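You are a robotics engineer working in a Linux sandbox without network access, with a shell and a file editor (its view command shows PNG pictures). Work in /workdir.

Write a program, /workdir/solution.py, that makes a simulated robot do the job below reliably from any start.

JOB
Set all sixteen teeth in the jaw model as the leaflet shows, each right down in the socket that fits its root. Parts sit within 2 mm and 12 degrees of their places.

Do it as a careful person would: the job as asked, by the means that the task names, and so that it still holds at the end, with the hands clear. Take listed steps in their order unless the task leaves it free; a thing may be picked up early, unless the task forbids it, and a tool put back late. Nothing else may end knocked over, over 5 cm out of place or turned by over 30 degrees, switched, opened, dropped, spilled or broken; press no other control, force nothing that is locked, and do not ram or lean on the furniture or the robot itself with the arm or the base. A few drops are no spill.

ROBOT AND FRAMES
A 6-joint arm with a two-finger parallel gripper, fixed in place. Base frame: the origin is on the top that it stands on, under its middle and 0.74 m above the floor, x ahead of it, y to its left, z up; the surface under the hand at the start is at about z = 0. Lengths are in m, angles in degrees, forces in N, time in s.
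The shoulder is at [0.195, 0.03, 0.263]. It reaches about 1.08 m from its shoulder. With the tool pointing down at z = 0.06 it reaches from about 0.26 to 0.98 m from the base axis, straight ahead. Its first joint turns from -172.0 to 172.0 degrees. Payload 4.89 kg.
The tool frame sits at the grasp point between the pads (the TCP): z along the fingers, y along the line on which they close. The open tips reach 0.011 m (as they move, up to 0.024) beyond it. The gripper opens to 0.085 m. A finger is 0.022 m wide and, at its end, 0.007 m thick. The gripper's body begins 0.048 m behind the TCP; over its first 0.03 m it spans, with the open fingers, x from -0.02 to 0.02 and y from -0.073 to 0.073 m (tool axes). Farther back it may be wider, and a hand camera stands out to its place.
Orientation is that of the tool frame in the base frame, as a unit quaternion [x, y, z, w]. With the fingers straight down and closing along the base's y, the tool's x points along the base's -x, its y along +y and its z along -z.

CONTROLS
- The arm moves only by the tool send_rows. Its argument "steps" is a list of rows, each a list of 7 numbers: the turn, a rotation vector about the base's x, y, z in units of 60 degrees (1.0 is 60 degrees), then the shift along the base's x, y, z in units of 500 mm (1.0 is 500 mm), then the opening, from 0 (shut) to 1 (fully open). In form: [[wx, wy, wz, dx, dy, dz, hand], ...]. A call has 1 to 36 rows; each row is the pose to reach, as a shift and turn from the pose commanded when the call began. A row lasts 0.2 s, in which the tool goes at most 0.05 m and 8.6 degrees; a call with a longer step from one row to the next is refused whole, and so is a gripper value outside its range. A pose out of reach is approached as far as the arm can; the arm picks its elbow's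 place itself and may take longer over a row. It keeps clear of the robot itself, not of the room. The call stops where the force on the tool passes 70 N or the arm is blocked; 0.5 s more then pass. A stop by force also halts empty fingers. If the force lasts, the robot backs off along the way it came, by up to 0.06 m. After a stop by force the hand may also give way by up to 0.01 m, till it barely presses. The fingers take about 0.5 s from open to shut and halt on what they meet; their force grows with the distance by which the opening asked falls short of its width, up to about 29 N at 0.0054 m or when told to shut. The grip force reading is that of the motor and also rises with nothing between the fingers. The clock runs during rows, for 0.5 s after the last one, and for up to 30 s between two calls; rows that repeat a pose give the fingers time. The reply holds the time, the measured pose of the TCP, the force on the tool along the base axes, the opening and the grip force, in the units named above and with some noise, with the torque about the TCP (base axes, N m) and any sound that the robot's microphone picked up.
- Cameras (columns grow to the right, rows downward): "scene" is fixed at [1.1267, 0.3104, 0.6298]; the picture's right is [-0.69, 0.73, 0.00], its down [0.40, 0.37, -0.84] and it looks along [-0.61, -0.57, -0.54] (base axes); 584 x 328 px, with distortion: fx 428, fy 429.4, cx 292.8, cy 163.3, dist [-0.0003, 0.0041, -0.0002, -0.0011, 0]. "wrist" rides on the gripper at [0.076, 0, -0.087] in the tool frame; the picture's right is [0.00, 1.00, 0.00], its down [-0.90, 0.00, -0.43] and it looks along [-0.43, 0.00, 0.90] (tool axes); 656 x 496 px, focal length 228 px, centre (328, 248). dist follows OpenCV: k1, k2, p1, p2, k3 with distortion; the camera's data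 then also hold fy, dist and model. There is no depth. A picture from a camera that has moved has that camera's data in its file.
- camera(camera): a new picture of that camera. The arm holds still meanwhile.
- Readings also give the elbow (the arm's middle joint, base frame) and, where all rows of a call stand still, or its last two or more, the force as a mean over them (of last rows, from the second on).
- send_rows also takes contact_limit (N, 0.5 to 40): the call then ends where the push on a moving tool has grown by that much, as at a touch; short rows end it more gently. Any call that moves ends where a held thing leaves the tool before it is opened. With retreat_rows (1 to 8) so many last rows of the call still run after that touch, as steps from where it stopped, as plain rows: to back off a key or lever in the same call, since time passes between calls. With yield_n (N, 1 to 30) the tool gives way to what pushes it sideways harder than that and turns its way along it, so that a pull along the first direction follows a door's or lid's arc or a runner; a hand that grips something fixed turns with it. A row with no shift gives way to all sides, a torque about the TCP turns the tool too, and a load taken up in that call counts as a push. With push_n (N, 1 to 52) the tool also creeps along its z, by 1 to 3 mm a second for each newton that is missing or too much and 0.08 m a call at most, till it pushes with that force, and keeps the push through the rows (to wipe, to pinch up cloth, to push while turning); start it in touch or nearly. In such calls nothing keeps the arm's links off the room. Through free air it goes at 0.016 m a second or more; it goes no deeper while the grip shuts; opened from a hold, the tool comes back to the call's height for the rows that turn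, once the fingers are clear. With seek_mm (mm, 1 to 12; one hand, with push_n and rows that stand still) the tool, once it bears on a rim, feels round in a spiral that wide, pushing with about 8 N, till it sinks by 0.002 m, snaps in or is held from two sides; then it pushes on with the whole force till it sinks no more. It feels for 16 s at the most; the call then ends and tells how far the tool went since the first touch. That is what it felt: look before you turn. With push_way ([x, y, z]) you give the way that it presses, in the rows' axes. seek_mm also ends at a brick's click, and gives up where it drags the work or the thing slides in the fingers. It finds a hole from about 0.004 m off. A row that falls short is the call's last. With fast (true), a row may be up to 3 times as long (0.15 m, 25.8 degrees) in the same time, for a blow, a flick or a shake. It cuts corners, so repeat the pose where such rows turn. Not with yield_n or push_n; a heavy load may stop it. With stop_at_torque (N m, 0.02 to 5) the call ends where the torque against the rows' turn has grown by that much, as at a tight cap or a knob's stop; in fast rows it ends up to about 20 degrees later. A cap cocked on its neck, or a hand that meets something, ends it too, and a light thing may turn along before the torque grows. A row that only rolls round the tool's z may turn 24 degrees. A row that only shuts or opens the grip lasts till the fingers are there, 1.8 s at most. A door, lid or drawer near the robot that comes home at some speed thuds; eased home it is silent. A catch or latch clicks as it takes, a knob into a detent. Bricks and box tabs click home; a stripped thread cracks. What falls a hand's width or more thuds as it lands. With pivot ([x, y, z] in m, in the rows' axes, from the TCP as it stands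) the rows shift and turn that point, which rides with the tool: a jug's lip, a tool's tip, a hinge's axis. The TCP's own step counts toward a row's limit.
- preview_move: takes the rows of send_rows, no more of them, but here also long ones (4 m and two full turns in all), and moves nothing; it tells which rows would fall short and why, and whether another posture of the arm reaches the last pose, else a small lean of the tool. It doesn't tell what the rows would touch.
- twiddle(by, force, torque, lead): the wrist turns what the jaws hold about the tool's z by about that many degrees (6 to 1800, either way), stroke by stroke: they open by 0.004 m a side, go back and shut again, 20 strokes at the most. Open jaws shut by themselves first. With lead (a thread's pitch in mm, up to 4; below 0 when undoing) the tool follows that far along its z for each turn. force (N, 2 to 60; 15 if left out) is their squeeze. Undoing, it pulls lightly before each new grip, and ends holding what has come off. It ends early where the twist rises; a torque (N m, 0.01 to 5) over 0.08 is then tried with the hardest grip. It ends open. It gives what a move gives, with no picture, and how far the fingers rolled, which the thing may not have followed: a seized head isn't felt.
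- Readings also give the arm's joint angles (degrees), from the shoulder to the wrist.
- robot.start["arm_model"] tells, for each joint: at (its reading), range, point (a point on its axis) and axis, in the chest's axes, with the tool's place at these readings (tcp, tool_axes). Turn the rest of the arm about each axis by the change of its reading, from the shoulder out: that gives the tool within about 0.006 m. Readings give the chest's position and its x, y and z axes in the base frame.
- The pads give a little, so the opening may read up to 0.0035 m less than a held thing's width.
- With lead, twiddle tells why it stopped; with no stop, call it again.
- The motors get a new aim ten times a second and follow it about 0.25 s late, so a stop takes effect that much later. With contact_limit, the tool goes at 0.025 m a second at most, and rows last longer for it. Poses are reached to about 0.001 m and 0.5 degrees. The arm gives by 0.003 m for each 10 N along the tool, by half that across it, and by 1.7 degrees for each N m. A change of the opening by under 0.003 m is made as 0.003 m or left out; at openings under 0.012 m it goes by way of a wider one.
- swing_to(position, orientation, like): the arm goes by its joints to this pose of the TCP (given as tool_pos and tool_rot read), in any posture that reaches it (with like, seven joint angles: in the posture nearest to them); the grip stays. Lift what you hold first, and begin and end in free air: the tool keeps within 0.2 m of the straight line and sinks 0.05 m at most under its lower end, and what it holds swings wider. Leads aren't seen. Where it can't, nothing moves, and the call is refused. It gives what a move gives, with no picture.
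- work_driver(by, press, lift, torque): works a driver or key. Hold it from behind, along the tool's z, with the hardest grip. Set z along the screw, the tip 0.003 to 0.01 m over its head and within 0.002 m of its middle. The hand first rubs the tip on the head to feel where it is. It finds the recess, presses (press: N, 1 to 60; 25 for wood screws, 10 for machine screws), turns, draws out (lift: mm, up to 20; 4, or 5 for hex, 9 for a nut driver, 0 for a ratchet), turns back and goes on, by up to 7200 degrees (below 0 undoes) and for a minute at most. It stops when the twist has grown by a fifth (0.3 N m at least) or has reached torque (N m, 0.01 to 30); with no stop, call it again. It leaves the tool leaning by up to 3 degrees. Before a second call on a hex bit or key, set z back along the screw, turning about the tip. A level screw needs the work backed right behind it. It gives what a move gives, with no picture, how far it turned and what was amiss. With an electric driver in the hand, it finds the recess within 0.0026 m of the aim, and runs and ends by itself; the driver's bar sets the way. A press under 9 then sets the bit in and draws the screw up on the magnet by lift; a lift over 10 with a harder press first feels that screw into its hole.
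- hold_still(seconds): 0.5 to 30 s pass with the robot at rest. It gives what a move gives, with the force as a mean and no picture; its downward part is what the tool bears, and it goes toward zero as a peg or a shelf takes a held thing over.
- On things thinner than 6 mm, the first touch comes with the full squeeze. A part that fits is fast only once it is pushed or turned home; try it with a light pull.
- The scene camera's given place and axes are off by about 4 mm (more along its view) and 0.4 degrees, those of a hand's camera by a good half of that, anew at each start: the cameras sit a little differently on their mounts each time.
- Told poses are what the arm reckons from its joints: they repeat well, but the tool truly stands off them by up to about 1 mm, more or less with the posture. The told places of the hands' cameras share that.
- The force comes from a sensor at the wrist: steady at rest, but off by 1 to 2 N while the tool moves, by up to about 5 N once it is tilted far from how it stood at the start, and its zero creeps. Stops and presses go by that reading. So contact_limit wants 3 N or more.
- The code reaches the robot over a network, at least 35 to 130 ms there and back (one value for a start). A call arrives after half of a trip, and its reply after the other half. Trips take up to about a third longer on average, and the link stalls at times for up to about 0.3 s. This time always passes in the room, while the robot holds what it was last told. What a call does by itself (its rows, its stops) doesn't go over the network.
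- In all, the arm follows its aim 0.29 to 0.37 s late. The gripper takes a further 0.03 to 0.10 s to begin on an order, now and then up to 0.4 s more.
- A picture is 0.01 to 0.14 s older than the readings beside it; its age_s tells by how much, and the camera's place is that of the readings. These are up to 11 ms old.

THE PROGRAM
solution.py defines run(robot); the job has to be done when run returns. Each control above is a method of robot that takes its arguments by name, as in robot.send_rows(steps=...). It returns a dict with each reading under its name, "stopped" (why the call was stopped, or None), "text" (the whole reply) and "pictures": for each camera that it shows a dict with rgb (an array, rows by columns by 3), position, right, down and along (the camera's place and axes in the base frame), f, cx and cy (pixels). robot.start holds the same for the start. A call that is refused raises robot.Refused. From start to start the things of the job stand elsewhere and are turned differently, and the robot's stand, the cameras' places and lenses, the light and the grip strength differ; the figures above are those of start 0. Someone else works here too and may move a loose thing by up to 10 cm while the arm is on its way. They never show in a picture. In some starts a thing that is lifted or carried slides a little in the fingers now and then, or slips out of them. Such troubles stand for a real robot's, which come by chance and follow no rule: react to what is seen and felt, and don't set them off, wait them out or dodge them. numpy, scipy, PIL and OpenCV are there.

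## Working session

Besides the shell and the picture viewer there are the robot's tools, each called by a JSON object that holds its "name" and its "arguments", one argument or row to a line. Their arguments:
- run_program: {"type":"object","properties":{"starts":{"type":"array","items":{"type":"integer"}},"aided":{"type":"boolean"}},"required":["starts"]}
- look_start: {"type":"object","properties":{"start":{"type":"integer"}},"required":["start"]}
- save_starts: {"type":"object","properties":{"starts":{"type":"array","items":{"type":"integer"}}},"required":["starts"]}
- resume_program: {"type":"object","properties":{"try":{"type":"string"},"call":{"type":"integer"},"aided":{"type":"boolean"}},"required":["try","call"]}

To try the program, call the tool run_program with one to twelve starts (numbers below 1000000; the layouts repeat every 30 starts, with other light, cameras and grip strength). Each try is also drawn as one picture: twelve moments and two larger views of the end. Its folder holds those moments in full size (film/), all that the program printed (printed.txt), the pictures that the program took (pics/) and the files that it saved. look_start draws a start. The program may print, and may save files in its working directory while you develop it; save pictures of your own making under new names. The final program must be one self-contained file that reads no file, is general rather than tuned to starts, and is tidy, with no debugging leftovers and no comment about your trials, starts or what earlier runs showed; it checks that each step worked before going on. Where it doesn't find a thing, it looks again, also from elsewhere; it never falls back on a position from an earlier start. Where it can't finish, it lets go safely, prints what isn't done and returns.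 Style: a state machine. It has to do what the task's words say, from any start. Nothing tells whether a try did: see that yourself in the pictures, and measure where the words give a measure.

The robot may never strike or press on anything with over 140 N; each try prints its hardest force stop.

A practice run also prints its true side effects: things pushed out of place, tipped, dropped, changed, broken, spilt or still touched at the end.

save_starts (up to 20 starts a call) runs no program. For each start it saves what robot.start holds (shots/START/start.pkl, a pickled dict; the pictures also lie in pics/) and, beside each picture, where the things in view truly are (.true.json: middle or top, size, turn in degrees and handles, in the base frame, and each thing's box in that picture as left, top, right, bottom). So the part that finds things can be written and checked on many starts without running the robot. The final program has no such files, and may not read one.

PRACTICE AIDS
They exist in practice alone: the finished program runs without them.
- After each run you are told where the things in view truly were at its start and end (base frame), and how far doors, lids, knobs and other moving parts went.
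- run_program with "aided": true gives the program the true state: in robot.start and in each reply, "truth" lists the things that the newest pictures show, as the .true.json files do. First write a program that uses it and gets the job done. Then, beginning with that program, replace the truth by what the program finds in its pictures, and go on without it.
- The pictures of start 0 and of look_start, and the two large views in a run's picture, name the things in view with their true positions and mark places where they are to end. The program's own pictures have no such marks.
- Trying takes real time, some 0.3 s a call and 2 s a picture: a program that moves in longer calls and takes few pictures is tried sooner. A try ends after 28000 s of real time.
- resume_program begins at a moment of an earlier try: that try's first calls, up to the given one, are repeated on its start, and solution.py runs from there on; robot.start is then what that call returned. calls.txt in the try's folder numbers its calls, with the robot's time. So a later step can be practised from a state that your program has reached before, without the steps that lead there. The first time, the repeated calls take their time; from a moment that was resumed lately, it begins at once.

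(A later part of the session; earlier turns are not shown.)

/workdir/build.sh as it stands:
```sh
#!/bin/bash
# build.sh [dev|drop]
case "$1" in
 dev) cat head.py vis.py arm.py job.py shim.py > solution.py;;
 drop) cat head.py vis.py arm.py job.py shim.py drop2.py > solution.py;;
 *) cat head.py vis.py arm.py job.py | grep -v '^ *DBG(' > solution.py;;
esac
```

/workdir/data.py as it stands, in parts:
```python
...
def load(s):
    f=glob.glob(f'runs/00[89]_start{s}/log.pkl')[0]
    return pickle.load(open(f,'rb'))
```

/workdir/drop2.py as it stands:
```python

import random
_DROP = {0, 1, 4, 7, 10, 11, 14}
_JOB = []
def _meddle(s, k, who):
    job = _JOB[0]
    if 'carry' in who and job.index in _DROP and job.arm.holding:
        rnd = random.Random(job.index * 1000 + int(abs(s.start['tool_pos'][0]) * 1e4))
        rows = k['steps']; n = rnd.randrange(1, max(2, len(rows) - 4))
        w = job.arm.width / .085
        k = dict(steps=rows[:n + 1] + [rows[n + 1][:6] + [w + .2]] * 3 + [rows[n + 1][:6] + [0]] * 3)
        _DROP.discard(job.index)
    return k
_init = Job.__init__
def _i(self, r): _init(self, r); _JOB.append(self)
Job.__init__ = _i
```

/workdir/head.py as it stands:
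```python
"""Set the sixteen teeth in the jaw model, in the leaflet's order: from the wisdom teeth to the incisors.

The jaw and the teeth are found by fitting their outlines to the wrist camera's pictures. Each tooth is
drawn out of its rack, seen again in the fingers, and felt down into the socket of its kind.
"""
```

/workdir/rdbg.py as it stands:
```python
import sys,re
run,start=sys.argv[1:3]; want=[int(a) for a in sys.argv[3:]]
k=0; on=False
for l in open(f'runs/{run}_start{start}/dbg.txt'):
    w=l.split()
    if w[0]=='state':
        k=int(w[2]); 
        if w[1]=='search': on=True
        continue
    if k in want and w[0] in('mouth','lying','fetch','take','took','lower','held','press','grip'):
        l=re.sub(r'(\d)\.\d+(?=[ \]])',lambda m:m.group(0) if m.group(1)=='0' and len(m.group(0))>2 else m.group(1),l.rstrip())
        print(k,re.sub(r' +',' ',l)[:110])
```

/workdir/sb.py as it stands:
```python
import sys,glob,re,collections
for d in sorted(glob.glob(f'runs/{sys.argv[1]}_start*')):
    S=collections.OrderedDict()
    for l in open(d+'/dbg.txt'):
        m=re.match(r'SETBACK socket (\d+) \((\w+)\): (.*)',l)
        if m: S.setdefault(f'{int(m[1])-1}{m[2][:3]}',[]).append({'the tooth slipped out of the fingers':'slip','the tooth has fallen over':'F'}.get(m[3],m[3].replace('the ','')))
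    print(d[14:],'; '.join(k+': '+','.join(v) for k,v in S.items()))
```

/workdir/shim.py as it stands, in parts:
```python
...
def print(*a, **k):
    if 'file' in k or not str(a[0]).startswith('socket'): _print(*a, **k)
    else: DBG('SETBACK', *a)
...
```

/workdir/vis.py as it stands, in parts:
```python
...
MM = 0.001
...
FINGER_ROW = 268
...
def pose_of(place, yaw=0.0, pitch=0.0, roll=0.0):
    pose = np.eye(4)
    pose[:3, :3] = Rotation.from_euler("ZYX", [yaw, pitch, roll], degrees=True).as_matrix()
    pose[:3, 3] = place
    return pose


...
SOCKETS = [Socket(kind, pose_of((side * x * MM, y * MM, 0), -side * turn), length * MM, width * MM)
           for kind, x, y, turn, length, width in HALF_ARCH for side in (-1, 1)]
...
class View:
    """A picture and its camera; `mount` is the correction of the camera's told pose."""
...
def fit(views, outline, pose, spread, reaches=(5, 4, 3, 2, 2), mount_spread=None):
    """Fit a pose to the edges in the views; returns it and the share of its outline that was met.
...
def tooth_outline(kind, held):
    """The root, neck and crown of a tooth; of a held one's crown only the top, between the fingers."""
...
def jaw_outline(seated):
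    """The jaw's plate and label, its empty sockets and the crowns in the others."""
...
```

{"name": "run_program", "arguments": {
  "starts": [7,2019]
}}

```text
start 7: the program ran to its end; ended at 1576 s after 700 calls; force stops 0; side effects: none; picture: runs/025_start7/film.png
truly, at the start (base frame, m): molar tooth middle [0.9, -0.201, 0.041], turned 180.0 degrees; incisor tooth middle [0.824, -0.201, 0.044], turned -180.0 degrees; premolar tooth middle [0.9, -0.267, 0.042], turned -180.0 degrees; wisdom tooth middle [0.824, -0.267, 0.043], turned -180.0 degrees; canine tooth middle [0.9, -0.333, 0.045], turned -180.0 degrees; molar tooth middle [0.824, -0.333, 0.041], turned -180.0 degrees; incisor tooth middle [0.9, -0.399, 0.044], turned -180.0 degrees; premolar tooth middle [0.824, -0.399, 0.042], turned -180.0 degrees; premolar tooth middle [0.41, -0.201, 0.042], turned 180.0 degrees; molar tooth middle [0.334, -0.201, 0.041], turned -180.0 degrees; wisdom tooth middle [0.41, -0.267, 0.043], turned 180.0 degrees; incisor tooth middle [0.334, -0.267, 0.044], turned -180.0 degrees; incisor tooth middle [0.41, -0.333, 0.044], turned 180.0 degrees; canine tooth middle [0.334, -0.333, 0.045], turned -180.0 degrees; molar tooth middle [0.41, -0.399, 0.041], turned -180.0 degrees; premolar tooth middle [0.334, -0.399, 0.042], turned 180.0 degrees
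truly, at the end (base frame, m): molar tooth middle [0.691, -0.3, 0.061], turned 104.0 degrees; incisor tooth middle [0.644, -0.221, 0.064], turned 150.0 degrees; premolar tooth middle [0.672, -0.253, 0.062], turned 120.0 degrees; wisdom tooth middle [0.704, -0.366, 0.063], turned 98.0 degrees; canine tooth middle [0.659, -0.234, 0.065], turned 133.0 degrees; molar tooth middle [0.698, -0.334, 0.061], turned 100.0 degrees; incisor tooth middle [0.626, -0.215, 0.064], turned 168.0 degrees; premolar tooth middle [0.682, -0.273, 0.062], turned 114.0 degrees; premolar tooth middle [0.553, -0.274, 0.062], turned -112.0 degrees; molar tooth middle [0.544, -0.301, 0.061], turned 74.0 degrees; wisdom tooth middle [0.531, -0.365, 0.063], turned -97.0 degrees; incisor tooth middle [0.608, -0.215, 0.064], turned -167.0 degrees; incisor tooth middle [0.59, -0.221, 0.064], turned -150.0 degrees; canine tooth middle [0.575, -0.234, 0.065], turned 46.0 degrees; molar tooth middle [0.536, -0.334, 0.061], turned -101.0 degrees; premolar tooth middle [0.562, -0.253, 0.062], turned -121.0 degrees
all sixteen teeth are set

start 2019: the program ran to its end; ended at 2278 s after 954 calls; force stops 0; side effects: none; picture: runs/025_start2019/film.png
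truly, at the start (base frame, m): molar tooth middle [0.9, -0.201, 0.041], turned 180.0 degrees; incisor tooth middle [0.824, -0.201, 0.044], turned -180.0 degrees; premolar tooth middle [0.9, -0.267, 0.042], turned -180.0 degrees; wisdom tooth middle [0.824, -0.267, 0.043], turned -180.0 degrees; canine tooth middle [0.9, -0.333, 0.045], turned -180.0 degrees; molar tooth middle [0.824, -0.333, 0.041], turned -180.0 degrees; incisor tooth middle [0.9, -0.399, 0.044], turned -180.0 degrees; premolar tooth middle [0.824, -0.399, 0.042], turned -180.0 degrees; premolar tooth middle [0.41, -0.201, 0.042], turned 180.0 degrees; molar tooth middle [0.334, -0.201, 0.041], turned -180.0 degrees; wisdom tooth middle [0.41, -0.267, 0.043], turned 180.0 degrees; incisor tooth middle [0.334, -0.267, 0.044], turned -180.0 degrees; incisor tooth middle [0.41, -0.333, 0.044], turned 180.0 degrees; canine tooth middle [0.334, -0.333, 0.045], turned -180.0 degrees; molar tooth middle [0.41, -0.399, 0.041], turned -180.0 degrees; premolar tooth middle [0.334, -0.399, 0.042], turned 180.0 degrees
truly, at the end (base frame, m): molar tooth middle [0.69, -0.3, 0.061], turned 104.0 degrees; incisor tooth middle [0.643, -0.221, 0.064], turned 149.0 degrees; premolar tooth middle [0.672, -0.252, 0.062], turned 121.0 degrees; wisdom tooth middle [0.703, -0.366, 0.063], turned 98.0 degrees; canine tooth middle [0.575, -0.234, 0.065], turned -134.0 degrees; molar tooth middle [0.698, -0.334, 0.061], turned 100.0 degrees; incisor tooth middle [0.626, -0.215, 0.064], turned 168.0 degrees; premolar tooth middle [0.682, -0.273, 0.062], turned 110.0 degrees; premolar tooth middle [0.552, -0.273, 0.062], turned -112.0 degrees; molar tooth middle [0.544, -0.301, 0.061], turned -106.0 degrees; wisdom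 tooth middle [0.531, -0.366, 0.063], turned -102.0 degrees; incisor tooth middle [0.608, -0.215, 0.064], turned -167.0 degrees; incisor tooth middle [0.591, -0.221, 0.064], turned -150.0 degrees; canine tooth middle [0.54, -0.221, 0.037], turned -76.0 degrees; molar tooth middle [0.536, -0.334, 0.061], turned -100.0 degrees; premolar tooth middle [0.562, -0.253, 0.062], turned -121.0 degrees
not done: sockets 12 (canine)
```

```bash
cd /workdir; python3 sb.py 025 | cut -c1-400; python3 rdbg.py 025 2019 10 11 | cut -c1-75 | head -48; cat runs/025_start*/dbg.txt | awk '$1=="lower"{printf "%s ",$4}'
```

```text
2019 0wis: slip; 1wis: slip,F,tooth stands proud; 4mol: slip,F; 7pre: slip; 10can: slip,tooth was not found; 11can: no such tooth stands in racks,tooth was not found,no such tooth stands in racks,tooth was not found,no such tooth stands in racks,tooth was not found,no such tooth stands in racks,tooth was not found; 14inc: slip,F
7 0wis: slip,F; 1wis: slip,tooth was not found,no such tooth stands in racks,F,F,tooth stands proud; 4mol: slip,F; 7pre: slip,F; 10can: slip,F; 11can: slip,F,F; 14inc: slip,F
10 grip 21.6
10 lying [ 333 -333 52 ] 0.26 [ 327 -300.66 48] -92 79 [-0.91 -0.37] -159 [
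10 lying [ 540.87 -232 38 ] 0.4 [ 524 -256 33] -129 98 [0.73 0.67] -48 [0.2
10 lying [ 330.87 -360.07 54 ] 0.27 [ 317 -379 78] -81 96 [-0.86 0.5 ] 20.2
10 lying [ 332 -226 54 ] 0.32 [ 322 -200.95 44] 1 95 [0.3 0.95] 89 [0.0, 0.
10 lying [ 564 -218 74 ] 0.49 [ 540.38 -219 36] 58 98 [-0.9 0.41] 166 [0.26
10 lying [ 908 -228 54 ] 0.36 [ 900.93 -210.34 45] 97 86 [-0.88 0.47] -179 
10 lying [ 600.87 -200.07 74 ] 0.32 [ 611 -217 64] 7 91 [-0.99 0.16] 106 [0
10 grip 22.0
10 held 0.9 2.49
10 lower 0 0 -1.0
11 lying [ 574 -234 72 ] 0.37 [ 592 -237 68] 56 95 [-0.28 0.95] 148 [0.0, 0
11 lying [ 542 -230.21 38 ] 0.41 [ 525 -259 23] -135 76 [-0.69 -0.69] 147 [
11 lying [ 332 -226 54 ] 0.3 [ 322 -201 45] 0.7 94 [0.26 0.96] 89 [0.0]
11 lying [ 330.98 -358 54 ] 0.24 [ 312 -345 39] 71 69 [-0.42 0.84] 151 [0.0
11 lying [ 584 -206 74 ] 0.28 [ 594 -219 67] 17 103 [-0.07 0.97] 108 [0.0, 
11 lying [ 908 -228 54 ] 0.36 [ 936 -224 53 ] -82 73 [-0.2 0.94] 4 [0.11]
11 lying [ 336 -362 54 ] 0.21 [ 333 -343 49] -93 65 [-0.47 0.78] -17 [0.03]
11 lying [ 574 -234 72 ] 0.37 [ 592 -237 68] 57 96 [-0.18 0.98] 148 [0.0, 0
11 lying [ 542 -230.21 38 ] 0.4 [ 524 -256 32] -131 96 [-0.83 -0.54] 128 [0
11 lying [ 330.98 -226 54 ] 0.31 [ 322 -201 44] 1 94 [0.04 1. ] 90.99 [0.1]
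11 lying [ 330.98 -358 54 ] 0.25 [ 312 -351 50.32] 78 78 [0.45 0.87] 174 [0
11 lying [ 408 -224 54 ] 0.25 [ 433 -243 39] -104 73 [0.19 0.94] -11 [0.17,
11 lying [ 892 -226 54 ] 0.37 [ 901 -210.49 45] 98 86 [-0.82 0.57] -176 [0.
11 lying [ 584 -206 74 ] 0.29 [ 598 -220.5 67] -2 118 [-0.87 -0.15] -161 [0
11 lying [ 908 -228 54 ] 0.37 [ 901 -210.25 45] 97 87 [-0.76 0.65] -174 [0.
11 lying [ 336 -364 54 ] 0.23 [ 346 -389 43] 105 94 [-0.96 -0.28] 0.41 [0.0
11 lying [ 906 -358 54 ] 0.33 [ 922 -383 62] -104 80.62 [-0.75 0.64] -25 [0
11 lying [ 338 -232 54 ] 0.3 [ 333 -209 45] 89 91 [-0.73 -0.68] -1 [0.08]
11 lying [ 574 -234 72 ] 0.36 [ 592 -237 68] 56 96 [-0.25 0.96] 148 [0.0, 0
11 lying [ 540.98 -230.21 38 ] 0.41 [ 539 -220.72 36] 55 85 [-0.87 0.49] 13
11 lying [ 330.98 -358 54 ] 0.27 [ 317 -378 79] -81 100.23 [-0.77 0.61] 21 
11 lying [ 332 -226 54 ] 0.3 [ 333 -210.36 44] 87 87 [-0.6 -0.8] -0.16 [0.1
11 lying [ 408 -224 54 ] 0.25 [ 430.32 -212 42 ] 110.86 67 [-0.88 0.3 ] 152
11 lying [ 892 -226 54 ] 0.36 [ 901 -210.12 43] 97 86 [0.57 0.82] -169 [0.0
11 lying [ 816 -360.21 54 ] 0.32 [ 801 -341 43] 80.86 95 [0.29 0.95] 169 [0
11 lying [ 894 -356 54 ] 0.26 [ 921 -369 61] -108 82 [-0.92 0.37] -37 [0.21
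11 lying [ 584 -206 74 ] 0.31 [ 595 -231 53] 60.86 62 [-0.73 0.51] 117 [0.0
11 lying [ 908 -228 54 ] 0.37 [ 901. -210.2 45] 97 88 [-0.79 0.62] -174 [0.
11 lying [ 334 -364 54 ] 0.26 [ 314 -364 74] -89 108 [-0.16 0.93] 3 [0.04]
11 lying [ 906 -358 54 ] 0.31 [ 922 -376 62] -106 81 [-0.88 -0.45] 179 [0.1
11 lying [ 338 -232 54 ] 0.31 [ 334 -210.16 44] 87 78 [-0.79 -0.57] 13 [0.0
11 lying [ 544 -212 38 ] 0.3 [ 535 -225 37 ] -150.04 105 [0.47 0.84] -68 [0
11 lying [ 574 -234 72 ] 0.36 [ 592. -237 68] 56 97 [-0.17 0.98] 148 [0.0, 
11 lying [ 540.98 -232 38 ] 0.43 [ 524 -255 31 ] -131 96 [-0.79 -0.6 ] 130.
11 lying [ 330.98 -226 54 ] 0.32 [ 310.94 -214 43] 83 88 [-0.72 0.69] 172 [
11 lying [ 330.98 -360.21 54 ] 0.27 [ 313 -346 49 ] 72 100.26 [-0.76 -0.63]
11 lying [ 408 -224 54 ] 0.23 [ 431 -211 39] 107 73 [0.31 0.91] -156 [0.19,
0.2 9.82 10.6 0.7 -0.2 6.62 11.87 -0.6 0.6 -0.4 0.2 0.6 6.59 -1.0 0.0 0.5 0.32 0.4 0.19 10.69 0.24 9.39 9.2 -0.26 0.04 1.13 10.01 -0.16 0.32 0.14 0.7 10.54 0.34 -0.46 0.2 0.64 0.6 -0.57 0.04 0.54 0.67 0.74 -0.06 
```

```bash
cd /workdir && cat > t24.py <<'E'
import pickle,sys,numpy as np,re,glob
exec(open('vis.py').read()); np.set_printoptions(suppress=True,precision=2)
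rows=[]
for d in sorted(glob.glob('runs/02[1-5]_start*')):
    L=pickle.load(open(d+'/log.pkl','rb'))
    m=np.zeros(6); JV=[View(r['pictures']['wrist'],m,FINGER_ROW) for w,r in L if 'survey_jaw' in w][:5]
    fit(JV,jaw_outline(set()),pose_of((.617,-.298,.065)),(20,20,20,0,0,5),(10,8,6,5,4,3,2,2),(3,3,4,.3,.3,.3))
    V=[r for w,r in L if 'look_round' in w]; n=0
    for l in open(d+'/dbg.txt'):
        w=l.split()
        if w[0]=='state': k=int(w[2])
        if w[0]=='lying':
            x=[float(a) for a in re.findall(r'-?\d+\.?\d*(?:e-?\d+)?',l)]; n+=1
            if len(x)<11 or x[8]<45: continue
            vs=[View(r['pictures']['wrist'],m,FINGER_ROW) for r in V[4*n-4:4*n]]
            p=pose_of(np.array(x[4:7])*MM,x[7],x[8])@pose_of((0,0,0),np.degrees(np.arctan2(x[10],-x[9])))
            per=sorted(fit([v],tooth_outline(SOCKETS[k].kind,False),p,(.3,.3,.3,1,1,0),(2,))[1] for v in vs)
            rows.append((d[5:],k,x[3],np.array(x[4:7]),per))
    del L,V
pickle.dump(rows,open('/tmp/rows.pkl','wb'))
E
python3 t24.py && python3 - <<'E'
import pickle,numpy as np
R=pickle.load(open('/tmp/rows.pkl','rb')); seen=set()
print('true: top2 pct',np.percentile([np.mean(p[2:]) for d,k,m,x,p in R if m>.6],[0,5,20,50]).round(2))
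print('rest: top2 pct',np.percentile([np.mean(p[2:]) for d,k,m,x,p in R if m<=.6],[50,80,90,95]).round(2))
for d,k,m,x,p in sorted(R,key=lambda r:-np.mean(r[4][2:])):
    key=(d,tuple((x/25).round()))
    if m<=.6 and np.mean(p[2:])>.52 and key not in seen:
        seen.add(key); print(d,k,m,x.round(),np.round(p,2))
E
```

```text
true: top2 pct [0.69 0.72 0.79 0.9 ]
rest: top2 pct [0.4  0.52 0.59 0.63]
021_start2066 14 0.58 [ 600. -109.   14.] [0.42 0.44 0.67 0.79]
022_start3 15 0.45 [ 954. -255.   14.] [0.24 0.45 0.48 0.93]
022_start13 1 0.59 [ 769. -369.   19.] [0.49 0.6  0.61 0.68]
022_start2066 0 0.53 [609. -74.  13.] [0.32 0.53 0.55 0.73]
021_start13 14 0.54 [590. -81.  17.] [0.41 0.43 0.61 0.66]
021_start13 14 0.57 [ 583. -363.   30.] [0.5  0.52 0.63 0.63]
022_start2066 7 0.52 [648. -57.  15.] [0.47 0.51 0.53 0.7 ]
025_start2019 10 0.49 [ 540. -219.   36.] [0.31 0.36 0.59 0.64]
023_start22 7 0.55 [ 771. -420.   24.] [0.43 0.56 0.58 0.65]
023_start22 1 0.49 [ 707. -357.   94.] [0.37 0.41 0.58 0.64]
022_start2066 1 0.52 [609. -74.  11.] [0.32 0.55 0.61 0.62]
021_start13 14 0.53 [582. -80.  16.] [0.43 0.49 0.6  0.61]
021_start13 14 0.44 [ 939. -400.   20.] [0.   0.33 0.55 0.62]
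023_start22 1 0.48 [ 710. -364.   95.] [0.39 0.48 0.55 0.63]
021_start2066 11 0.27 [ 915. -353.   50.] [0.21 0.25 0.34 0.79]
021_start3 11 0.25 [ 916. -353.   50.] [0.2  0.22 0.34 0.75]
025_start7 1 0.44 [ 815. -283.   74.] [0.38 0.41 0.54 0.55]
022_start3 14 0.5 [ 264. -416.   19.] [0.41 0.47 0.51 0.55]
023_start22 1 0.44 [ 707. -493.   12.] [0.34 0.37 0.52 0.54]
025_start7 1 0.48 [ 809. -271.   74.] [0.37 0.48 0.5  0.54]
```

```bash
cd /workdir && ./build.sh && cp solution.py final_v1.py && python3 -c "import ast;ast.parse(open('solution.py').read())" && grep -nE "DBG|pickle|open\(|truth|start [0-9]" solution.py; md5sum solution.py
```

```text
92e013679e978108088e2b41cba35fe0  solution.py
```

{"name": "run_program", "arguments": {
  "starts": [5001,5002,5003,5004,5005,5006,5007,5008,5009,5010,5011,5012]
}}

```text
start 5001: the program ran to its end; ended at 370 s after 194 calls; force stops 0; side effects: none; picture: runs/026_start5001/film.png
truly, at the start (base frame, m): molar tooth middle [0.9, -0.201, 0.041], turned 180.0 degrees; incisor tooth middle [0.824, -0.201, 0.044], turned -180.0 degrees; premolar tooth middle [0.9, -0.267, 0.042], turned -180.0 degrees; wisdom tooth middle [0.824, -0.267, 0.043], turned -180.0 degrees; canine tooth middle [0.9, -0.333, 0.045], turned -180.0 degrees; molar tooth middle [0.824, -0.333, 0.041], turned -180.0 degrees; incisor tooth middle [0.9, -0.399, 0.044], turned -180.0 degrees; premolar tooth middle [0.824, -0.399, 0.042], turned -180.0 degrees; premolar tooth middle [0.41, -0.201, 0.042], turned 180.0 degrees; molar tooth middle [0.334, -0.201, 0.041], turned -180.0 degrees; wisdom tooth middle [0.41, -0.267, 0.043], turned 180.0 degrees; incisor tooth middle [0.334, -0.267, 0.044], turned -180.0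 degrees; incisor tooth middle [0.41, -0.333, 0.044], turned 180.0 degrees; canine tooth middle [0.334, -0.333, 0.045], turned -180.0 degrees; molar tooth middle [0.41, -0.399, 0.041], turned -180.0 degrees; premolar tooth middle [0.334, -0.399, 0.042], turned 180.0 degrees
truly, at the end (base frame, m): molar tooth middle [0.691, -0.301, 0.061], turned 104.0 degrees; incisor tooth middle [0.643, -0.222, 0.064], turned 149.0 degrees; premolar tooth middle [0.672, -0.253, 0.062], turned 119.0 degrees; wisdom tooth middle [0.704, -0.366, 0.063], turned 97.0 degrees; canine tooth middle [0.659, -0.234, 0.065], turned 133.0 degrees; molar tooth middle [0.698, -0.335, 0.061], turned 100.0 degrees; incisor tooth middle [0.626, -0.215, 0.064], turned 169.0 degrees; premolar tooth middle [0.682, -0.274, 0.062], turned 110.0 degrees; premolar tooth middle [0.552, -0.274, 0.062], turned -111.0 degrees; molar tooth middle [0.543, -0.301, 0.061], turned -105.0 degrees; wisdom tooth middle [0.531, -0.366, 0.063], turned -98.0 degrees; incisor tooth middle [0.608, -0.216, 0.064], turned -169.0 degrees; incisor tooth middle [0.59, -0.222, 0.064], turned -149.0 degrees; canine tooth middle [0.575, -0.234, 0.065], turned -136.0 degrees; molar tooth middle [0.536, -0.335, 0.061], turned -101.0 degrees; premolar tooth middle [0.562, -0.253, 0.062], turned -119.0 degrees
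all sixteen teeth are set

start 5002: the program ran to its end; ended at 374 s after 198 calls; force stops 0; side effects: none; picture: runs/026_start5002/film.png
truly, at the start (base frame, m): molar tooth middle [0.9, -0.201, 0.041], turned 180.0 degrees; incisor tooth middle [0.824, -0.201, 0.044], turned -180.0 degrees; premolar tooth middle [0.9, -0.267, 0.042], turned -180.0 degrees; wisdom tooth middle [0.824, -0.267, 0.043], turned -180.0 degrees; canine tooth middle [0.9, -0.333, 0.045], turned -180.0 degrees; molar tooth middle [0.824, -0.333, 0.041], turned -180.0 degrees; incisor tooth middle [0.9, -0.399, 0.044], turned -180.0 degrees; premolar tooth middle [0.824, -0.399, 0.042], turned -180.0 degrees; premolar tooth middle [0.41, -0.201, 0.042], turned 180.0 degrees; molar tooth middle [0.334, -0.201, 0.041], turned -180.0 degrees; wisdom tooth middle [0.41, -0.267, 0.043], turned 180.0 degrees; incisor tooth middle [0.334, -0.267, 0.044], turned -180.0 degrees; incisor tooth middle [0.41, -0.333, 0.044], turned 180.0 degrees; canine tooth middle [0.334, -0.333, 0.045], turned -180.0 degrees; molar tooth middle [0.41, -0.399, 0.041], turned -180.0 degrees; premolar tooth middle [0.334, -0.399, 0.042], turned 180.0 degrees
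truly, at the end (base frame, m): molar tooth middle [0.69, -0.301, 0.061], turned 104.0 degrees; incisor tooth middle [0.643, -0.222, 0.064], turned 149.0 degrees; premolar tooth middle [0.672, -0.252, 0.062], turned 120.0 degrees; wisdom tooth middle [0.703, -0.366, 0.063], turned 97.0 degrees; canine tooth middle [0.659, -0.235, 0.065], turned 133.0 degrees; molar tooth middle [0.698, -0.335, 0.061], turned 100.0 degrees; incisor tooth middle [0.626, -0.215, 0.064], turned 168.0 degrees; premolar tooth middle [0.682, -0.273, 0.062], turned 110.0 degrees; premolar tooth middle [0.552, -0.273, 0.062], turned -112.0 degrees; molar tooth middle [0.543, -0.301, 0.061], turned -105.0 degrees; wisdom tooth middle [0.531, -0.366, 0.063], turned -99.0 degrees; incisor tooth middle [0.608, -0.215, 0.064], turned -170.0 degrees; incisor tooth middle [0.59, -0.221, 0.064], turned -150.0 degrees; canine tooth middle [0.575, -0.234, 0.065], turned -134.0 degrees; molar tooth middle [0.536, -0.335, 0.061], turned -101.0 degrees; premolar tooth middle [0.562, -0.253, 0.062], turned -121.0 degrees
all sixteen teeth are set

start 5003: the program ran to its end; ended at 379 s after 202 calls; force stops 0; side effects: none; picture: runs/026_start5003/film.png
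truly, at the start (base frame, m): molar tooth middle [0.9, -0.201, 0.041], turned 180.0 degrees; incisor tooth middle [0.824, -0.201, 0.044], turned -180.0 degrees; premolar tooth middle [0.9, -0.267, 0.042], turned -180.0 degrees; wisdom tooth middle [0.824, -0.267, 0.043], turned -180.0 degrees; canine tooth middle [0.9, -0.333, 0.045], turned -180.0 degrees; molar tooth middle [0.824, -0.333, 0.041], turned -180.0 degrees; incisor tooth middle [0.9, -0.399, 0.044], turned -180.0 degrees; premolar tooth middle [0.824, -0.399, 0.042], turned -180.0 degrees; premolar tooth middle [0.41, -0.201, 0.042], turned 180.0 degrees; molar tooth middle [0.334, -0.201, 0.041], turned -180.0 degrees; wisdom tooth middle [0.41, -0.267, 0.043], turned 180.0 degrees; incisor tooth middle [0.334, -0.267, 0.044], turned -180.0 degrees; incisor tooth middle [0.41, -0.333, 0.044], turned 180.0 degrees; canine tooth middle [0.334, -0.333, 0.045], turned -180.0 degrees; molar tooth middle [0.41, -0.399, 0.041], turned -180.0 degrees; premolar tooth middle [0.334, -0.399, 0.042], turned 180.0 degrees
truly, at the end (base frame, m): molar tooth middle [0.69, -0.301, 0.061], turned 103.0 degrees; incisor tooth middle [0.644, -0.222, 0.064], turned 149.0 degrees; premolar tooth middle [0.672, -0.253, 0.062], turned 120.0 degrees; wisdom tooth middle [0.703, -0.366, 0.063], turned 97.0 degrees; canine tooth middle [0.659, -0.235, 0.065], turned 132.0 degrees; molar tooth middle [0.698, -0.334, 0.061], turned 99.0 degrees; incisor tooth middle [0.626, -0.215, 0.064], turned 168.0 degrees; premolar tooth middle [0.682, -0.273, 0.062], turned 110.0 degrees; premolar tooth middle [0.552, -0.273, 0.062], turned -113.0 degrees; molar tooth middle [0.543, -0.3, 0.061], turned -106.0 degrees; wisdom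 tooth middle [0.531, -0.366, 0.063], turned -99.0 degrees; incisor tooth middle [0.608, -0.215, 0.064], turned -170.0 degrees; incisor tooth middle [0.591, -0.221, 0.064], turned -149.0 degrees; canine tooth middle [0.575, -0.234, 0.065], turned -137.0 degrees; molar tooth middle [0.536, -0.334, 0.061], turned -102.0 degrees; premolar tooth middle [0.562, -0.252, 0.062], turned -121.0 degrees
all sixteen teeth are set

start 5004: the program ran to its end; ended at 361 s after 198 calls; force stops 0; side effects: none; picture: runs/026_start5004/film.png
truly, at the start (base frame, m): molar tooth middle [0.9, -0.201, 0.041], turned 180.0 degrees; incisor tooth middle [0.824, -0.201, 0.044], turned -180.0 degrees; premolar tooth middle [0.9, -0.267, 0.042], turned -180.0 degrees; wisdom tooth middle [0.824, -0.267, 0.043], turned -180.0 degrees; canine tooth middle [0.9, -0.333, 0.045], turned -180.0 degrees; molar tooth middle [0.824, -0.333, 0.041], turned -180.0 degrees; incisor tooth middle [0.9, -0.399, 0.044], turned -180.0 degrees; premolar tooth middle [0.824, -0.399, 0.042], turned -180.0 degrees; premolar tooth middle [0.41, -0.201, 0.042], turned 180.0 degrees; molar tooth middle [0.334, -0.201, 0.041], turned -180.0 degrees; wisdom tooth middle [0.41, -0.267, 0.043], turned 180.0 degrees; incisor tooth middle [0.334, -0.267, 0.044], turned -180.0 degrees; incisor tooth middle [0.41, -0.333, 0.044], turned 180.0 degrees; canine tooth middle [0.334, -0.333, 0.045], turned -180.0 degrees; molar tooth middle [0.41, -0.399, 0.041], turned -180.0 degrees; premolar tooth middle [0.334, -0.399, 0.042], turned 180.0 degrees
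truly, at the end (base frame, m): molar tooth middle [0.691, -0.301, 0.061], turned 104.0 degrees; incisor tooth middle [0.643, -0.222, 0.064], turned 149.0 degrees; premolar tooth middle [0.672, -0.253, 0.062], turned 119.0 degrees; wisdom tooth middle [0.703, -0.365, 0.063], turned 98.0 degrees; canine tooth middle [0.659, -0.234, 0.065], turned 134.0 degrees; molar tooth middle [0.698, -0.335, 0.061], turned 100.0 degrees; incisor tooth middle [0.626, -0.215, 0.064], turned 168.0 degrees; premolar tooth middle [0.682, -0.273, 0.062], turned 110.0 degrees; premolar tooth middle [0.552, -0.273, 0.062], turned -112.0 degrees; molar tooth middle [0.543, -0.3, 0.061], turned -105.0 degrees; wisdom tooth middle [0.531, -0.366, 0.063], turned -99.0 degrees; incisor tooth middle [0.607, -0.215, 0.064], turned -169.0 degrees; incisor tooth middle [0.59, -0.221, 0.064], turned -150.0 degrees; canine tooth middle [0.575, -0.234, 0.065], turned -136.0 degrees; molar tooth middle [0.536, -0.335, 0.061], turned -101.0 degrees; premolar tooth middle [0.561, -0.253, 0.062], turned -120.0 degrees
all sixteen teeth are set

start 5005: the program ran to its end; ended at 383 s after 202 calls; force stops 0; side effects: none; picture: runs/026_start5005/film.png
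truly, at the start (base frame, m): molar tooth middle [0.9, -0.201, 0.041], turned -180.0 degrees; incisor tooth middle [0.824, -0.201, 0.044], turned -180.0 degrees; premolar tooth middle [0.9, -0.267, 0.042], turned -180.0 degrees; wisdom tooth middle [0.824, -0.267, 0.043], turned -180.0 degrees; canine tooth middle [0.9, -0.333, 0.045], turned -180.0 degrees; molar tooth middle [0.824, -0.333, 0.041], turned -180.0 degrees; incisor tooth middle [0.9, -0.399, 0.044], turned -180.0 degrees; premolar tooth middle [0.824, -0.399, 0.042], turned -180.0 degrees; premolar tooth middle [0.41, -0.201, 0.042], turned -180.0 degrees; molar tooth middle [0.334, -0.201, 0.041], turned -180.0 degrees; wisdom tooth middle [0.41, -0.267, 0.043], turned -180.0 degrees; incisor tooth middle [0.334, -0.267, 0.044], turned -180.0 degrees; incisor tooth middle [0.41, -0.333, 0.044], turned -180.0 degrees; canine tooth middle [0.334, -0.333, 0.045], turned -180.0 degrees; molar tooth middle [0.41, -0.399, 0.041], turned -180.0 degrees; premolar tooth middle [0.334, -0.399, 0.042], turned -180.0 degrees
truly, at the end (base frame, m): molar tooth middle [0.691, -0.301, 0.061], turned 105.0 degrees; incisor tooth middle [0.643, -0.221, 0.064], turned 148.0 degrees; premolar tooth middle [0.672, -0.252, 0.062], turned 118.0 degrees; wisdom tooth middle [0.703, -0.366, 0.063], turned 97.0 degrees; canine tooth middle [0.659, -0.234, 0.065], turned 133.0 degrees; molar tooth middle [0.698, -0.335, 0.061], turned 100.0 degrees; incisor tooth middle [0.626, -0.215, 0.064], turned 168.0 degrees; premolar tooth middle [0.682, -0.273, 0.062], turned 110.0 degrees; premolar tooth middle [0.552, -0.273, 0.062], turned -112.0 degrees; molar tooth middle [0.543, -0.3, 0.061], turned -106.0 degrees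; wisdom tooth middle [0.531, -0.366, 0.063], turned -100.0 degrees; incisor tooth middle [0.608, -0.215, 0.064], turned -169.0 degrees; incisor tooth middle [0.591, -0.222, 0.064], turned -150.0 degrees; canine tooth middle [0.575, -0.234, 0.065], turned -134.0 degrees; molar tooth middle [0.536, -0.334, 0.061], turned -102.0 degrees; premolar tooth middle [0.562, -0.253, 0.062], turned -121.0 degrees
all sixteen teeth are set

start 5006: the program ran to its end; ended at 389 s after 202 calls; force stops 0; side effects: none; picture: runs/026_start5006/film.png
truly, at the start (base frame, m): molar tooth middle [0.9, -0.201, 0.041], turned 180.0 degrees; incisor tooth middle [0.824, -0.201, 0.044], turned -180.0 degrees; premolar tooth middle [0.9, -0.267, 0.042], turned -180.0 degrees; wisdom tooth middle [0.824, -0.267, 0.043], turned -180.0 degrees; canine tooth middle [0.9, -0.333, 0.045], turned -180.0 degrees; molar tooth middle [0.824, -0.333, 0.041], turned -180.0 degrees; incisor tooth middle [0.9, -0.399, 0.044], turned -180.0 degrees; premolar tooth middle [0.824, -0.399, 0.042], turned -180.0 degrees; premolar tooth middle [0.41, -0.201, 0.042], turned 180.0 degrees; molar tooth middle [0.334, -0.201, 0.041], turned -180.0 degrees; wisdom tooth middle [0.41, -0.267, 0.043], turned 180.0 degrees; incisor tooth middle [0.334, -0.267, 0.044], turned -180.0 degrees; incisor tooth middle [0.41, -0.333, 0.044], turned 180.0 degrees; canine tooth middle [0.334, -0.333, 0.045], turned -180.0 degrees; molar tooth middle [0.41, -0.399, 0.041], turned -180.0 degrees; premolar tooth middle [0.334, -0.399, 0.042], turned 180.0 degrees
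truly, at the end (base frame, m): molar tooth middle [0.69, -0.301, 0.061], turned 104.0 degrees; incisor tooth middle [0.643, -0.222, 0.064], turned 149.0 degrees; premolar tooth middle [0.672, -0.252, 0.062], turned 118.0 degrees; wisdom tooth middle [0.703, -0.366, 0.063], turned 97.0 degrees; canine tooth middle [0.659, -0.234, 0.065], turned 134.0 degrees; molar tooth middle [0.698, -0.334, 0.061], turned 100.0 degrees; incisor tooth middle [0.626, -0.215, 0.064], turned 168.0 degrees; premolar tooth middle [0.682, -0.273, 0.062], turned 110.0 degrees; premolar tooth middle [0.552, -0.273, 0.062], turned -111.0 degrees; molar tooth middle [0.543, -0.3, 0.061], turned -105.0 degrees; wisdom tooth middle [0.531, -0.366, 0.063], turned -99.0 degrees; incisor tooth middle [0.608, -0.215, 0.064], turned -170.0 degrees; incisor tooth middle [0.591, -0.221, 0.064], turned -150.0 degrees; canine tooth middle [0.575, -0.234, 0.065], turned -138.0 degrees; molar tooth middle [0.536, -0.334, 0.061], turned -102.0 degrees; premolar tooth middle [0.562, -0.253, 0.062], turned -120.0 degrees
all sixteen teeth are set

start 5007: the program ran to its end; ended at 369 s after 198 calls; force stops 0; side effects: none; picture: runs/026_start5007/film.png
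truly, at the start (base frame, m): molar tooth middle [0.9, -0.201, 0.041], turned 180.0 degrees; incisor tooth middle [0.824, -0.201, 0.044], turned -180.0 degrees; premolar tooth middle [0.9, -0.267, 0.042], turned -180.0 degrees; wisdom tooth middle [0.824, -0.267, 0.043], turned -180.0 degrees; canine tooth middle [0.9, -0.333, 0.045], turned -180.0 degrees; molar tooth middle [0.824, -0.333, 0.041], turned -180.0 degrees; incisor tooth middle [0.9, -0.399, 0.044], turned -180.0 degrees; premolar tooth middle [0.824, -0.399, 0.042], turned -180.0 degrees; premolar tooth middle [0.41, -0.201, 0.042], turned 180.0 degrees; molar tooth middle [0.334, -0.201, 0.041], turned -180.0 degrees; wisdom tooth middle [0.41, -0.267, 0.043], turned 180.0 degrees; incisor tooth middle [0.334, -0.267, 0.044], turned -180.0 degrees; incisor tooth middle [0.41, -0.333, 0.044], turned 180.0 degrees; canine tooth middle [0.334, -0.333, 0.045], turned -180.0 degrees; molar tooth middle [0.41, -0.399, 0.041], turned -180.0 degrees; premolar tooth middle [0.334, -0.399, 0.042], turned 180.0 degrees
truly, at the end (base frame, m): molar tooth middle [0.69, -0.301, 0.061], turned 104.0 degrees; incisor tooth middle [0.643, -0.222, 0.064], turned 149.0 degrees; premolar tooth middle [0.672, -0.253, 0.062], turned 119.0 degrees; wisdom tooth middle [0.703, -0.366, 0.063], turned 98.0 degrees; canine tooth middle [0.659, -0.235, 0.065], turned 133.0 degrees; molar tooth middle [0.698, -0.335, 0.061], turned 100.0 degrees; incisor tooth middle [0.626, -0.215, 0.064], turned 169.0 degrees; premolar tooth middle [0.682, -0.273, 0.062], turned 110.0 degrees; premolar tooth middle [0.552, -0.273, 0.062], turned -111.0 degrees; molar tooth middle [0.543, -0.3, 0.061], turned -105.0 degrees; wisdom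 tooth middle [0.531, -0.366, 0.063], turned -99.0 degrees; incisor tooth middle [0.608, -0.215, 0.064], turned -169.0 degrees; incisor tooth middle [0.59, -0.221, 0.064], turned -150.0 degrees; canine tooth middle [0.575, -0.234, 0.065], turned -133.0 degrees; molar tooth middle [0.536, -0.334, 0.061], turned -101.0 degrees; premolar tooth middle [0.561, -0.253, 0.062], turned -120.0 degrees
all sixteen teeth are set

start 5008: the program ran to its end; ended at 376 s after 202 calls; force stops 0; side effects: none; picture: runs/026_start5008/film.png
truly, at the start (base frame, m): molar tooth middle [0.9, -0.201, 0.041], turned 180.0 degrees; incisor tooth middle [0.824, -0.201, 0.044], turned -180.0 degrees; premolar tooth middle [0.9, -0.267, 0.042], turned -180.0 degrees; wisdom tooth middle [0.824, -0.267, 0.043], turned -180.0 degrees; canine tooth middle [0.9, -0.333, 0.045], turned -180.0 degrees; molar tooth middle [0.824, -0.333, 0.041], turned -180.0 degrees; incisor tooth middle [0.9, -0.399, 0.044], turned -180.0 degrees; premolar tooth middle [0.824, -0.399, 0.042], turned -180.0 degrees; premolar tooth middle [0.41, -0.201, 0.042], turned 180.0 degrees; molar tooth middle [0.334, -0.201, 0.041], turned -180.0 degrees; wisdom tooth middle [0.41, -0.267, 0.043], turned 180.0 degrees; incisor tooth middle [0.334, -0.267, 0.044], turned -180.0 degrees; incisor tooth middle [0.41, -0.333, 0.044], turned 180.0 degrees; canine tooth middle [0.334, -0.333, 0.045], turned -180.0 degrees; molar tooth middle [0.41, -0.399, 0.041], turned -180.0 degrees; premolar tooth middle [0.334, -0.399, 0.042], turned 180.0 degrees
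truly, at the end (base frame, m): molar tooth middle [0.69, -0.3, 0.061], turned 103.0 degrees; incisor tooth middle [0.644, -0.222, 0.064], turned 149.0 degrees; premolar tooth middle [0.673, -0.252, 0.062], turned 119.0 degrees; wisdom tooth middle [0.703, -0.366, 0.063], turned 97.0 degrees; canine tooth middle [0.659, -0.234, 0.065], turned 133.0 degrees; molar tooth middle [0.698, -0.334, 0.061], turned 99.0 degrees; incisor tooth middle [0.626, -0.215, 0.064], turned 168.0 degrees; premolar tooth middle [0.682, -0.273, 0.062], turned 109.0 degrees; premolar tooth middle [0.552, -0.273, 0.062], turned -113.0 degrees; molar tooth middle [0.544, -0.3, 0.061], turned -106.0 degrees; wisdom tooth middle [0.531, -0.365, 0.063], turned -99.0 degrees; incisor tooth middle [0.608, -0.215, 0.064], turned -170.0 degrees; incisor tooth middle [0.591, -0.221, 0.064], turned -151.0 degrees; canine tooth middle [0.575, -0.234, 0.065], turned -133.0 degrees; molar tooth middle [0.536, -0.334, 0.061], turned -102.0 degrees; premolar tooth middle [0.562, -0.252, 0.062], turned -121.0 degrees
all sixteen teeth are set

start 5009: the program ran to its end; ended at 375 s after 194 calls; force stops 0; side effects: none; picture: runs/026_start5009/film.png
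truly, at the start (base frame, m): molar tooth middle [0.9, -0.201, 0.041], turned 180.0 degrees; incisor tooth middle [0.824, -0.201, 0.044], turned -180.0 degrees; premolar tooth middle [0.9, -0.267, 0.042], turned -180.0 degrees; wisdom tooth middle [0.824, -0.267, 0.043], turned -180.0 degrees; canine tooth middle [0.9, -0.333, 0.045], turned -180.0 degrees; molar tooth middle [0.824, -0.333, 0.041], turned -180.0 degrees; incisor tooth middle [0.9, -0.399, 0.044], turned -180.0 degrees; premolar tooth middle [0.824, -0.399, 0.042], turned -180.0 degrees; premolar tooth middle [0.41, -0.201, 0.042], turned 180.0 degrees; molar tooth middle [0.334, -0.201, 0.041], turned -180.0 degrees; wisdom tooth middle [0.41, -0.267, 0.043], turned 180.0 degrees; incisor tooth middle [0.334, -0.267, 0.044], turned -180.0 degrees; incisor tooth middle [0.41, -0.333, 0.044], turned 180.0 degrees; canine tooth middle [0.334, -0.333, 0.045], turned -180.0 degrees; molar tooth middle [0.41, -0.399, 0.041], turned -180.0 degrees; premolar tooth middle [0.334, -0.399, 0.042], turned 180.0 degrees
truly, at the end (base frame, m): molar tooth middle [0.691, -0.3, 0.061], turned 104.0 degrees; incisor tooth middle [0.644, -0.221, 0.064], turned 150.0 degrees; premolar tooth middle [0.672, -0.252, 0.062], turned 119.0 degrees; wisdom tooth middle [0.704, -0.366, 0.063], turned 97.0 degrees; canine tooth middle [0.659, -0.234, 0.065], turned 133.0 degrees; molar tooth middle [0.698, -0.334, 0.061], turned 100.0 degrees; incisor tooth middle [0.626, -0.215, 0.064], turned 169.0 degrees; premolar tooth middle [0.682, -0.273, 0.062], turned 111.0 degrees; premolar tooth middle [0.552, -0.273, 0.062], turned -112.0 degrees; molar tooth middle [0.544, -0.3, 0.061], turned -105.0 degrees; wisdom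 tooth middle [0.531, -0.365, 0.063], turned -98.0 degrees; incisor tooth middle [0.608, -0.215, 0.064], turned -169.0 degrees; incisor tooth middle [0.59, -0.221, 0.064], turned -150.0 degrees; canine tooth middle [0.575, -0.234, 0.065], turned -133.0 degrees; molar tooth middle [0.536, -0.335, 0.061], turned -101.0 degrees; premolar tooth middle [0.562, -0.252, 0.062], turned -120.0 degrees
all sixteen teeth are set

start 5010: the program ran to its end; ended at 389 s after 194 calls; force stops 0; side effects: none; picture: runs/026_start5010/film.png
truly, at the start (base frame, m): molar tooth middle [0.9, -0.201, 0.041], turned 180.0 degrees; incisor tooth middle [0.824, -0.201, 0.044], turned -180.0 degrees; premolar tooth middle [0.9, -0.267, 0.042], turned -180.0 degrees; wisdom tooth middle [0.824, -0.267, 0.043], turned -180.0 degrees; canine tooth middle [0.9, -0.333, 0.045], turned -180.0 degrees; molar tooth middle [0.824, -0.333, 0.041], turned -180.0 degrees; incisor tooth middle [0.9, -0.399, 0.044], turned -180.0 degrees; premolar tooth middle [0.824, -0.399, 0.042], turned -180.0 degrees; premolar tooth middle [0.41, -0.201, 0.042], turned 180.0 degrees; molar tooth middle [0.334, -0.201, 0.041], turned -180.0 degrees; wisdom tooth middle [0.41, -0.267, 0.043], turned 180.0 degrees; incisor tooth middle [0.334, -0.267, 0.044], turned -180.0 degrees; incisor tooth middle [0.41, -0.333, 0.044], turned 180.0 degrees; canine tooth middle [0.334, -0.333, 0.045], turned -180.0 degrees; molar tooth middle [0.41, -0.399, 0.041], turned -180.0 degrees; premolar tooth middle [0.334, -0.399, 0.042], turned 180.0 degrees
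truly, at the end (base frame, m): molar tooth middle [0.69, -0.301, 0.061], turned 103.0 degrees; incisor tooth middle [0.644, -0.221, 0.064], turned 150.0 degrees; premolar tooth middle [0.672, -0.253, 0.062], turned 119.0 degrees; wisdom tooth middle [0.703, -0.366, 0.063], turned 97.0 degrees; canine tooth middle [0.659, -0.234, 0.065], turned 133.0 degrees; molar tooth middle [0.698, -0.335, 0.061], turned 100.0 degrees; incisor tooth middle [0.626, -0.215, 0.064], turned 168.0 degrees; premolar tooth middle [0.682, -0.273, 0.062], turned 110.0 degrees; premolar tooth middle [0.552, -0.273, 0.062], turned -112.0 degrees; molar tooth middle [0.543, -0.3, 0.061], turned -105.0 degrees; wisdom tooth middle [0.531, -0.365, 0.063], turned -98.0 degrees; incisor tooth middle [0.608, -0.215, 0.064], turned -170.0 degrees; incisor tooth middle [0.591, -0.222, 0.064], turned -151.0 degrees; canine tooth middle [0.575, -0.234, 0.065], turned -134.0 degrees; molar tooth middle [0.536, -0.334, 0.061], turned -102.0 degrees; premolar tooth middle [0.561, -0.252, 0.062], turned -120.0 degrees
all sixteen teeth are set

start 5011: the program ran to its end; ended at 387 s after 199 calls; force stops 0; side effects: none; picture: runs/026_start5011/film.png
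truly, at the start (base frame, m): molar tooth middle [0.9, -0.201, 0.041], turned 180.0 degrees; incisor tooth middle [0.824, -0.201, 0.044], turned -180.0 degrees; premolar tooth middle [0.9, -0.267, 0.042], turned -180.0 degrees; wisdom tooth middle [0.824, -0.267, 0.043], turned -180.0 degrees; canine tooth middle [0.9, -0.333, 0.045], turned -180.0 degrees; molar tooth middle [0.824, -0.333, 0.041], turned -180.0 degrees; incisor tooth middle [0.9, -0.399, 0.044], turned -180.0 degrees; premolar tooth middle [0.824, -0.399, 0.042], turned -180.0 degrees; premolar tooth middle [0.41, -0.201, 0.042], turned 180.0 degrees; molar tooth middle [0.334, -0.201, 0.041], turned -180.0 degrees; wisdom tooth middle [0.41, -0.267, 0.043], turned 180.0 degrees; incisor tooth middle [0.334, -0.267, 0.044], turned -180.0 degrees; incisor tooth middle [0.41, -0.333, 0.044], turned 180.0 degrees; canine tooth middle [0.334, -0.333, 0.045], turned -180.0 degrees; molar tooth middle [0.41, -0.399, 0.041], turned -180.0 degrees; premolar tooth middle [0.334, -0.399, 0.042], turned 180.0 degrees
truly, at the end (base frame, m): molar tooth middle [0.691, -0.301, 0.061], turned 104.0 degrees; incisor tooth middle [0.644, -0.221, 0.064], turned 150.0 degrees; premolar tooth middle [0.673, -0.252, 0.062], turned 119.0 degrees; wisdom tooth middle [0.703, -0.366, 0.063], turned 97.0 degrees; canine tooth middle [0.659, -0.234, 0.065], turned 133.0 degrees; molar tooth middle [0.698, -0.334, 0.061], turned 99.0 degrees; incisor tooth middle [0.626, -0.215, 0.064], turned 169.0 degrees; premolar tooth middle [0.682, -0.273, 0.062], turned 110.0 degrees; premolar tooth middle [0.553, -0.273, 0.062], turned -112.0 degrees; molar tooth middle [0.544, -0.3, 0.061], turned -105.0 degrees; wisdom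 tooth middle [0.531, -0.366, 0.063], turned -98.0 degrees; incisor tooth middle [0.608, -0.215, 0.064], turned -169.0 degrees; incisor tooth middle [0.591, -0.222, 0.064], turned -151.0 degrees; canine tooth middle [0.575, -0.235, 0.065], turned -135.0 degrees; molar tooth middle [0.536, -0.334, 0.061], turned -101.0 degrees; premolar tooth middle [0.562, -0.252, 0.062], turned -120.0 degrees
all sixteen teeth are set

start 5012: the program ran to its end; ended at 363 s after 194 calls; force stops 0; side effects: none; picture: runs/026_start5012/film.png
truly, at the start (base frame, m): molar tooth middle [0.9, -0.201, 0.041], turned 180.0 degrees; incisor tooth middle [0.824, -0.201, 0.044], turned -180.0 degrees; premolar tooth middle [0.9, -0.267, 0.042], turned -180.0 degrees; wisdom tooth middle [0.824, -0.267, 0.043], turned -180.0 degrees; canine tooth middle [0.9, -0.333, 0.045], turned -180.0 degrees; molar tooth middle [0.824, -0.333, 0.041], turned -180.0 degrees; incisor tooth middle [0.9, -0.399, 0.044], turned -180.0 degrees; premolar tooth middle [0.824, -0.399, 0.042], turned -180.0 degrees; premolar tooth middle [0.41, -0.201, 0.042], turned 180.0 degrees; molar tooth middle [0.334, -0.201, 0.041], turned -180.0 degrees; wisdom tooth middle [0.41, -0.267, 0.043], turned 180.0 degrees; incisor tooth middle [0.334, -0.267, 0.044], turned -180.0 degrees; incisor tooth middle [0.41, -0.333, 0.044], turned 180.0 degrees; canine tooth middle [0.334, -0.333, 0.045], turned -180.0 degrees; molar tooth middle [0.41, -0.399, 0.041], turned -180.0 degrees; premolar tooth middle [0.334, -0.399, 0.042], turned 180.0 degrees
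truly, at the end (base frame, m): molar tooth middle [0.691, -0.3, 0.061], turned 105.0 degrees; incisor tooth middle [0.644, -0.221, 0.064], turned 150.0 degrees; premolar tooth middle [0.672, -0.252, 0.062], turned 119.0 degrees; wisdom tooth middle [0.704, -0.366, 0.063], turned 98.0 degrees; canine tooth middle [0.659, -0.234, 0.065], turned 133.0 degrees; molar tooth middle [0.698, -0.334, 0.061], turned 100.0 degrees; incisor tooth middle [0.626, -0.215, 0.064], turned 169.0 degrees; premolar tooth middle [0.682, -0.273, 0.062], turned 110.0 degrees; premolar tooth middle [0.553, -0.273, 0.062], turned -112.0 degrees; molar tooth middle [0.544, -0.3, 0.061], turned -105.0 degrees; wisdom tooth middle [0.531, -0.366, 0.063], turned -99.0 degrees; incisor tooth middle [0.608, -0.214, 0.064], turned -170.0 degrees; incisor tooth middle [0.591, -0.221, 0.064], turned -150.0 degrees; canine tooth middle [0.575, -0.234, 0.065], turned -133.0 degrees; molar tooth middle [0.536, -0.334, 0.061], turned -102.0 degrees; premolar tooth middle [0.562, -0.253, 0.062], turned -120.0 degrees
all sixteen teeth are set
```

```bash
cd /workdir; md5sum solution.py final_v1.py runs/026_start5001/solution.py runs/026_start5012/solution.py; for d in runs/026_start*; do echo "$(basename $d): $(tr '\n' '|' < $d/printed.txt)"; done; ls runs/026_start5006 runs/026_start5006/film | head -30
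```

```text
92e013679e978108088e2b41cba35fe0  solution.py
92e013679e978108088e2b41cba35fe0  final_v1.py
92e013679e978108088e2b41cba35fe0  runs/026_start5001/solution.py
92e013679e978108088e2b41cba35fe0  runs/026_start5012/solution.py
026_start5001: all sixteen teeth are set|
026_start5002: all sixteen teeth are set|
026_start5003: all sixteen teeth are set|
026_start5004: all sixteen teeth are set|
026_start5005: all sixteen teeth are set|
026_start5006: all sixteen teeth are set|
026_start5007: all sixteen teeth are set|
026_start5008: all sixteen teeth are set|
026_start5009: all sixteen teeth are set|
026_start5010: all sixteen teeth are set|
026_start5011: all sixteen teeth are set|
026_start5012: all sixteen teeth are set|
runs/026_start5006:
calls.txt
film
film.png
pics
printed.txt
solution.py

runs/026_start5006/film:
00_0s.png
01_21s.png
02_42s.png
03_69s.png
04_89s.png
05_119s.png
06_143s.png
07_182s.png
08_215s.png
09_270s.png
10_320s.png
11_389s.png
```

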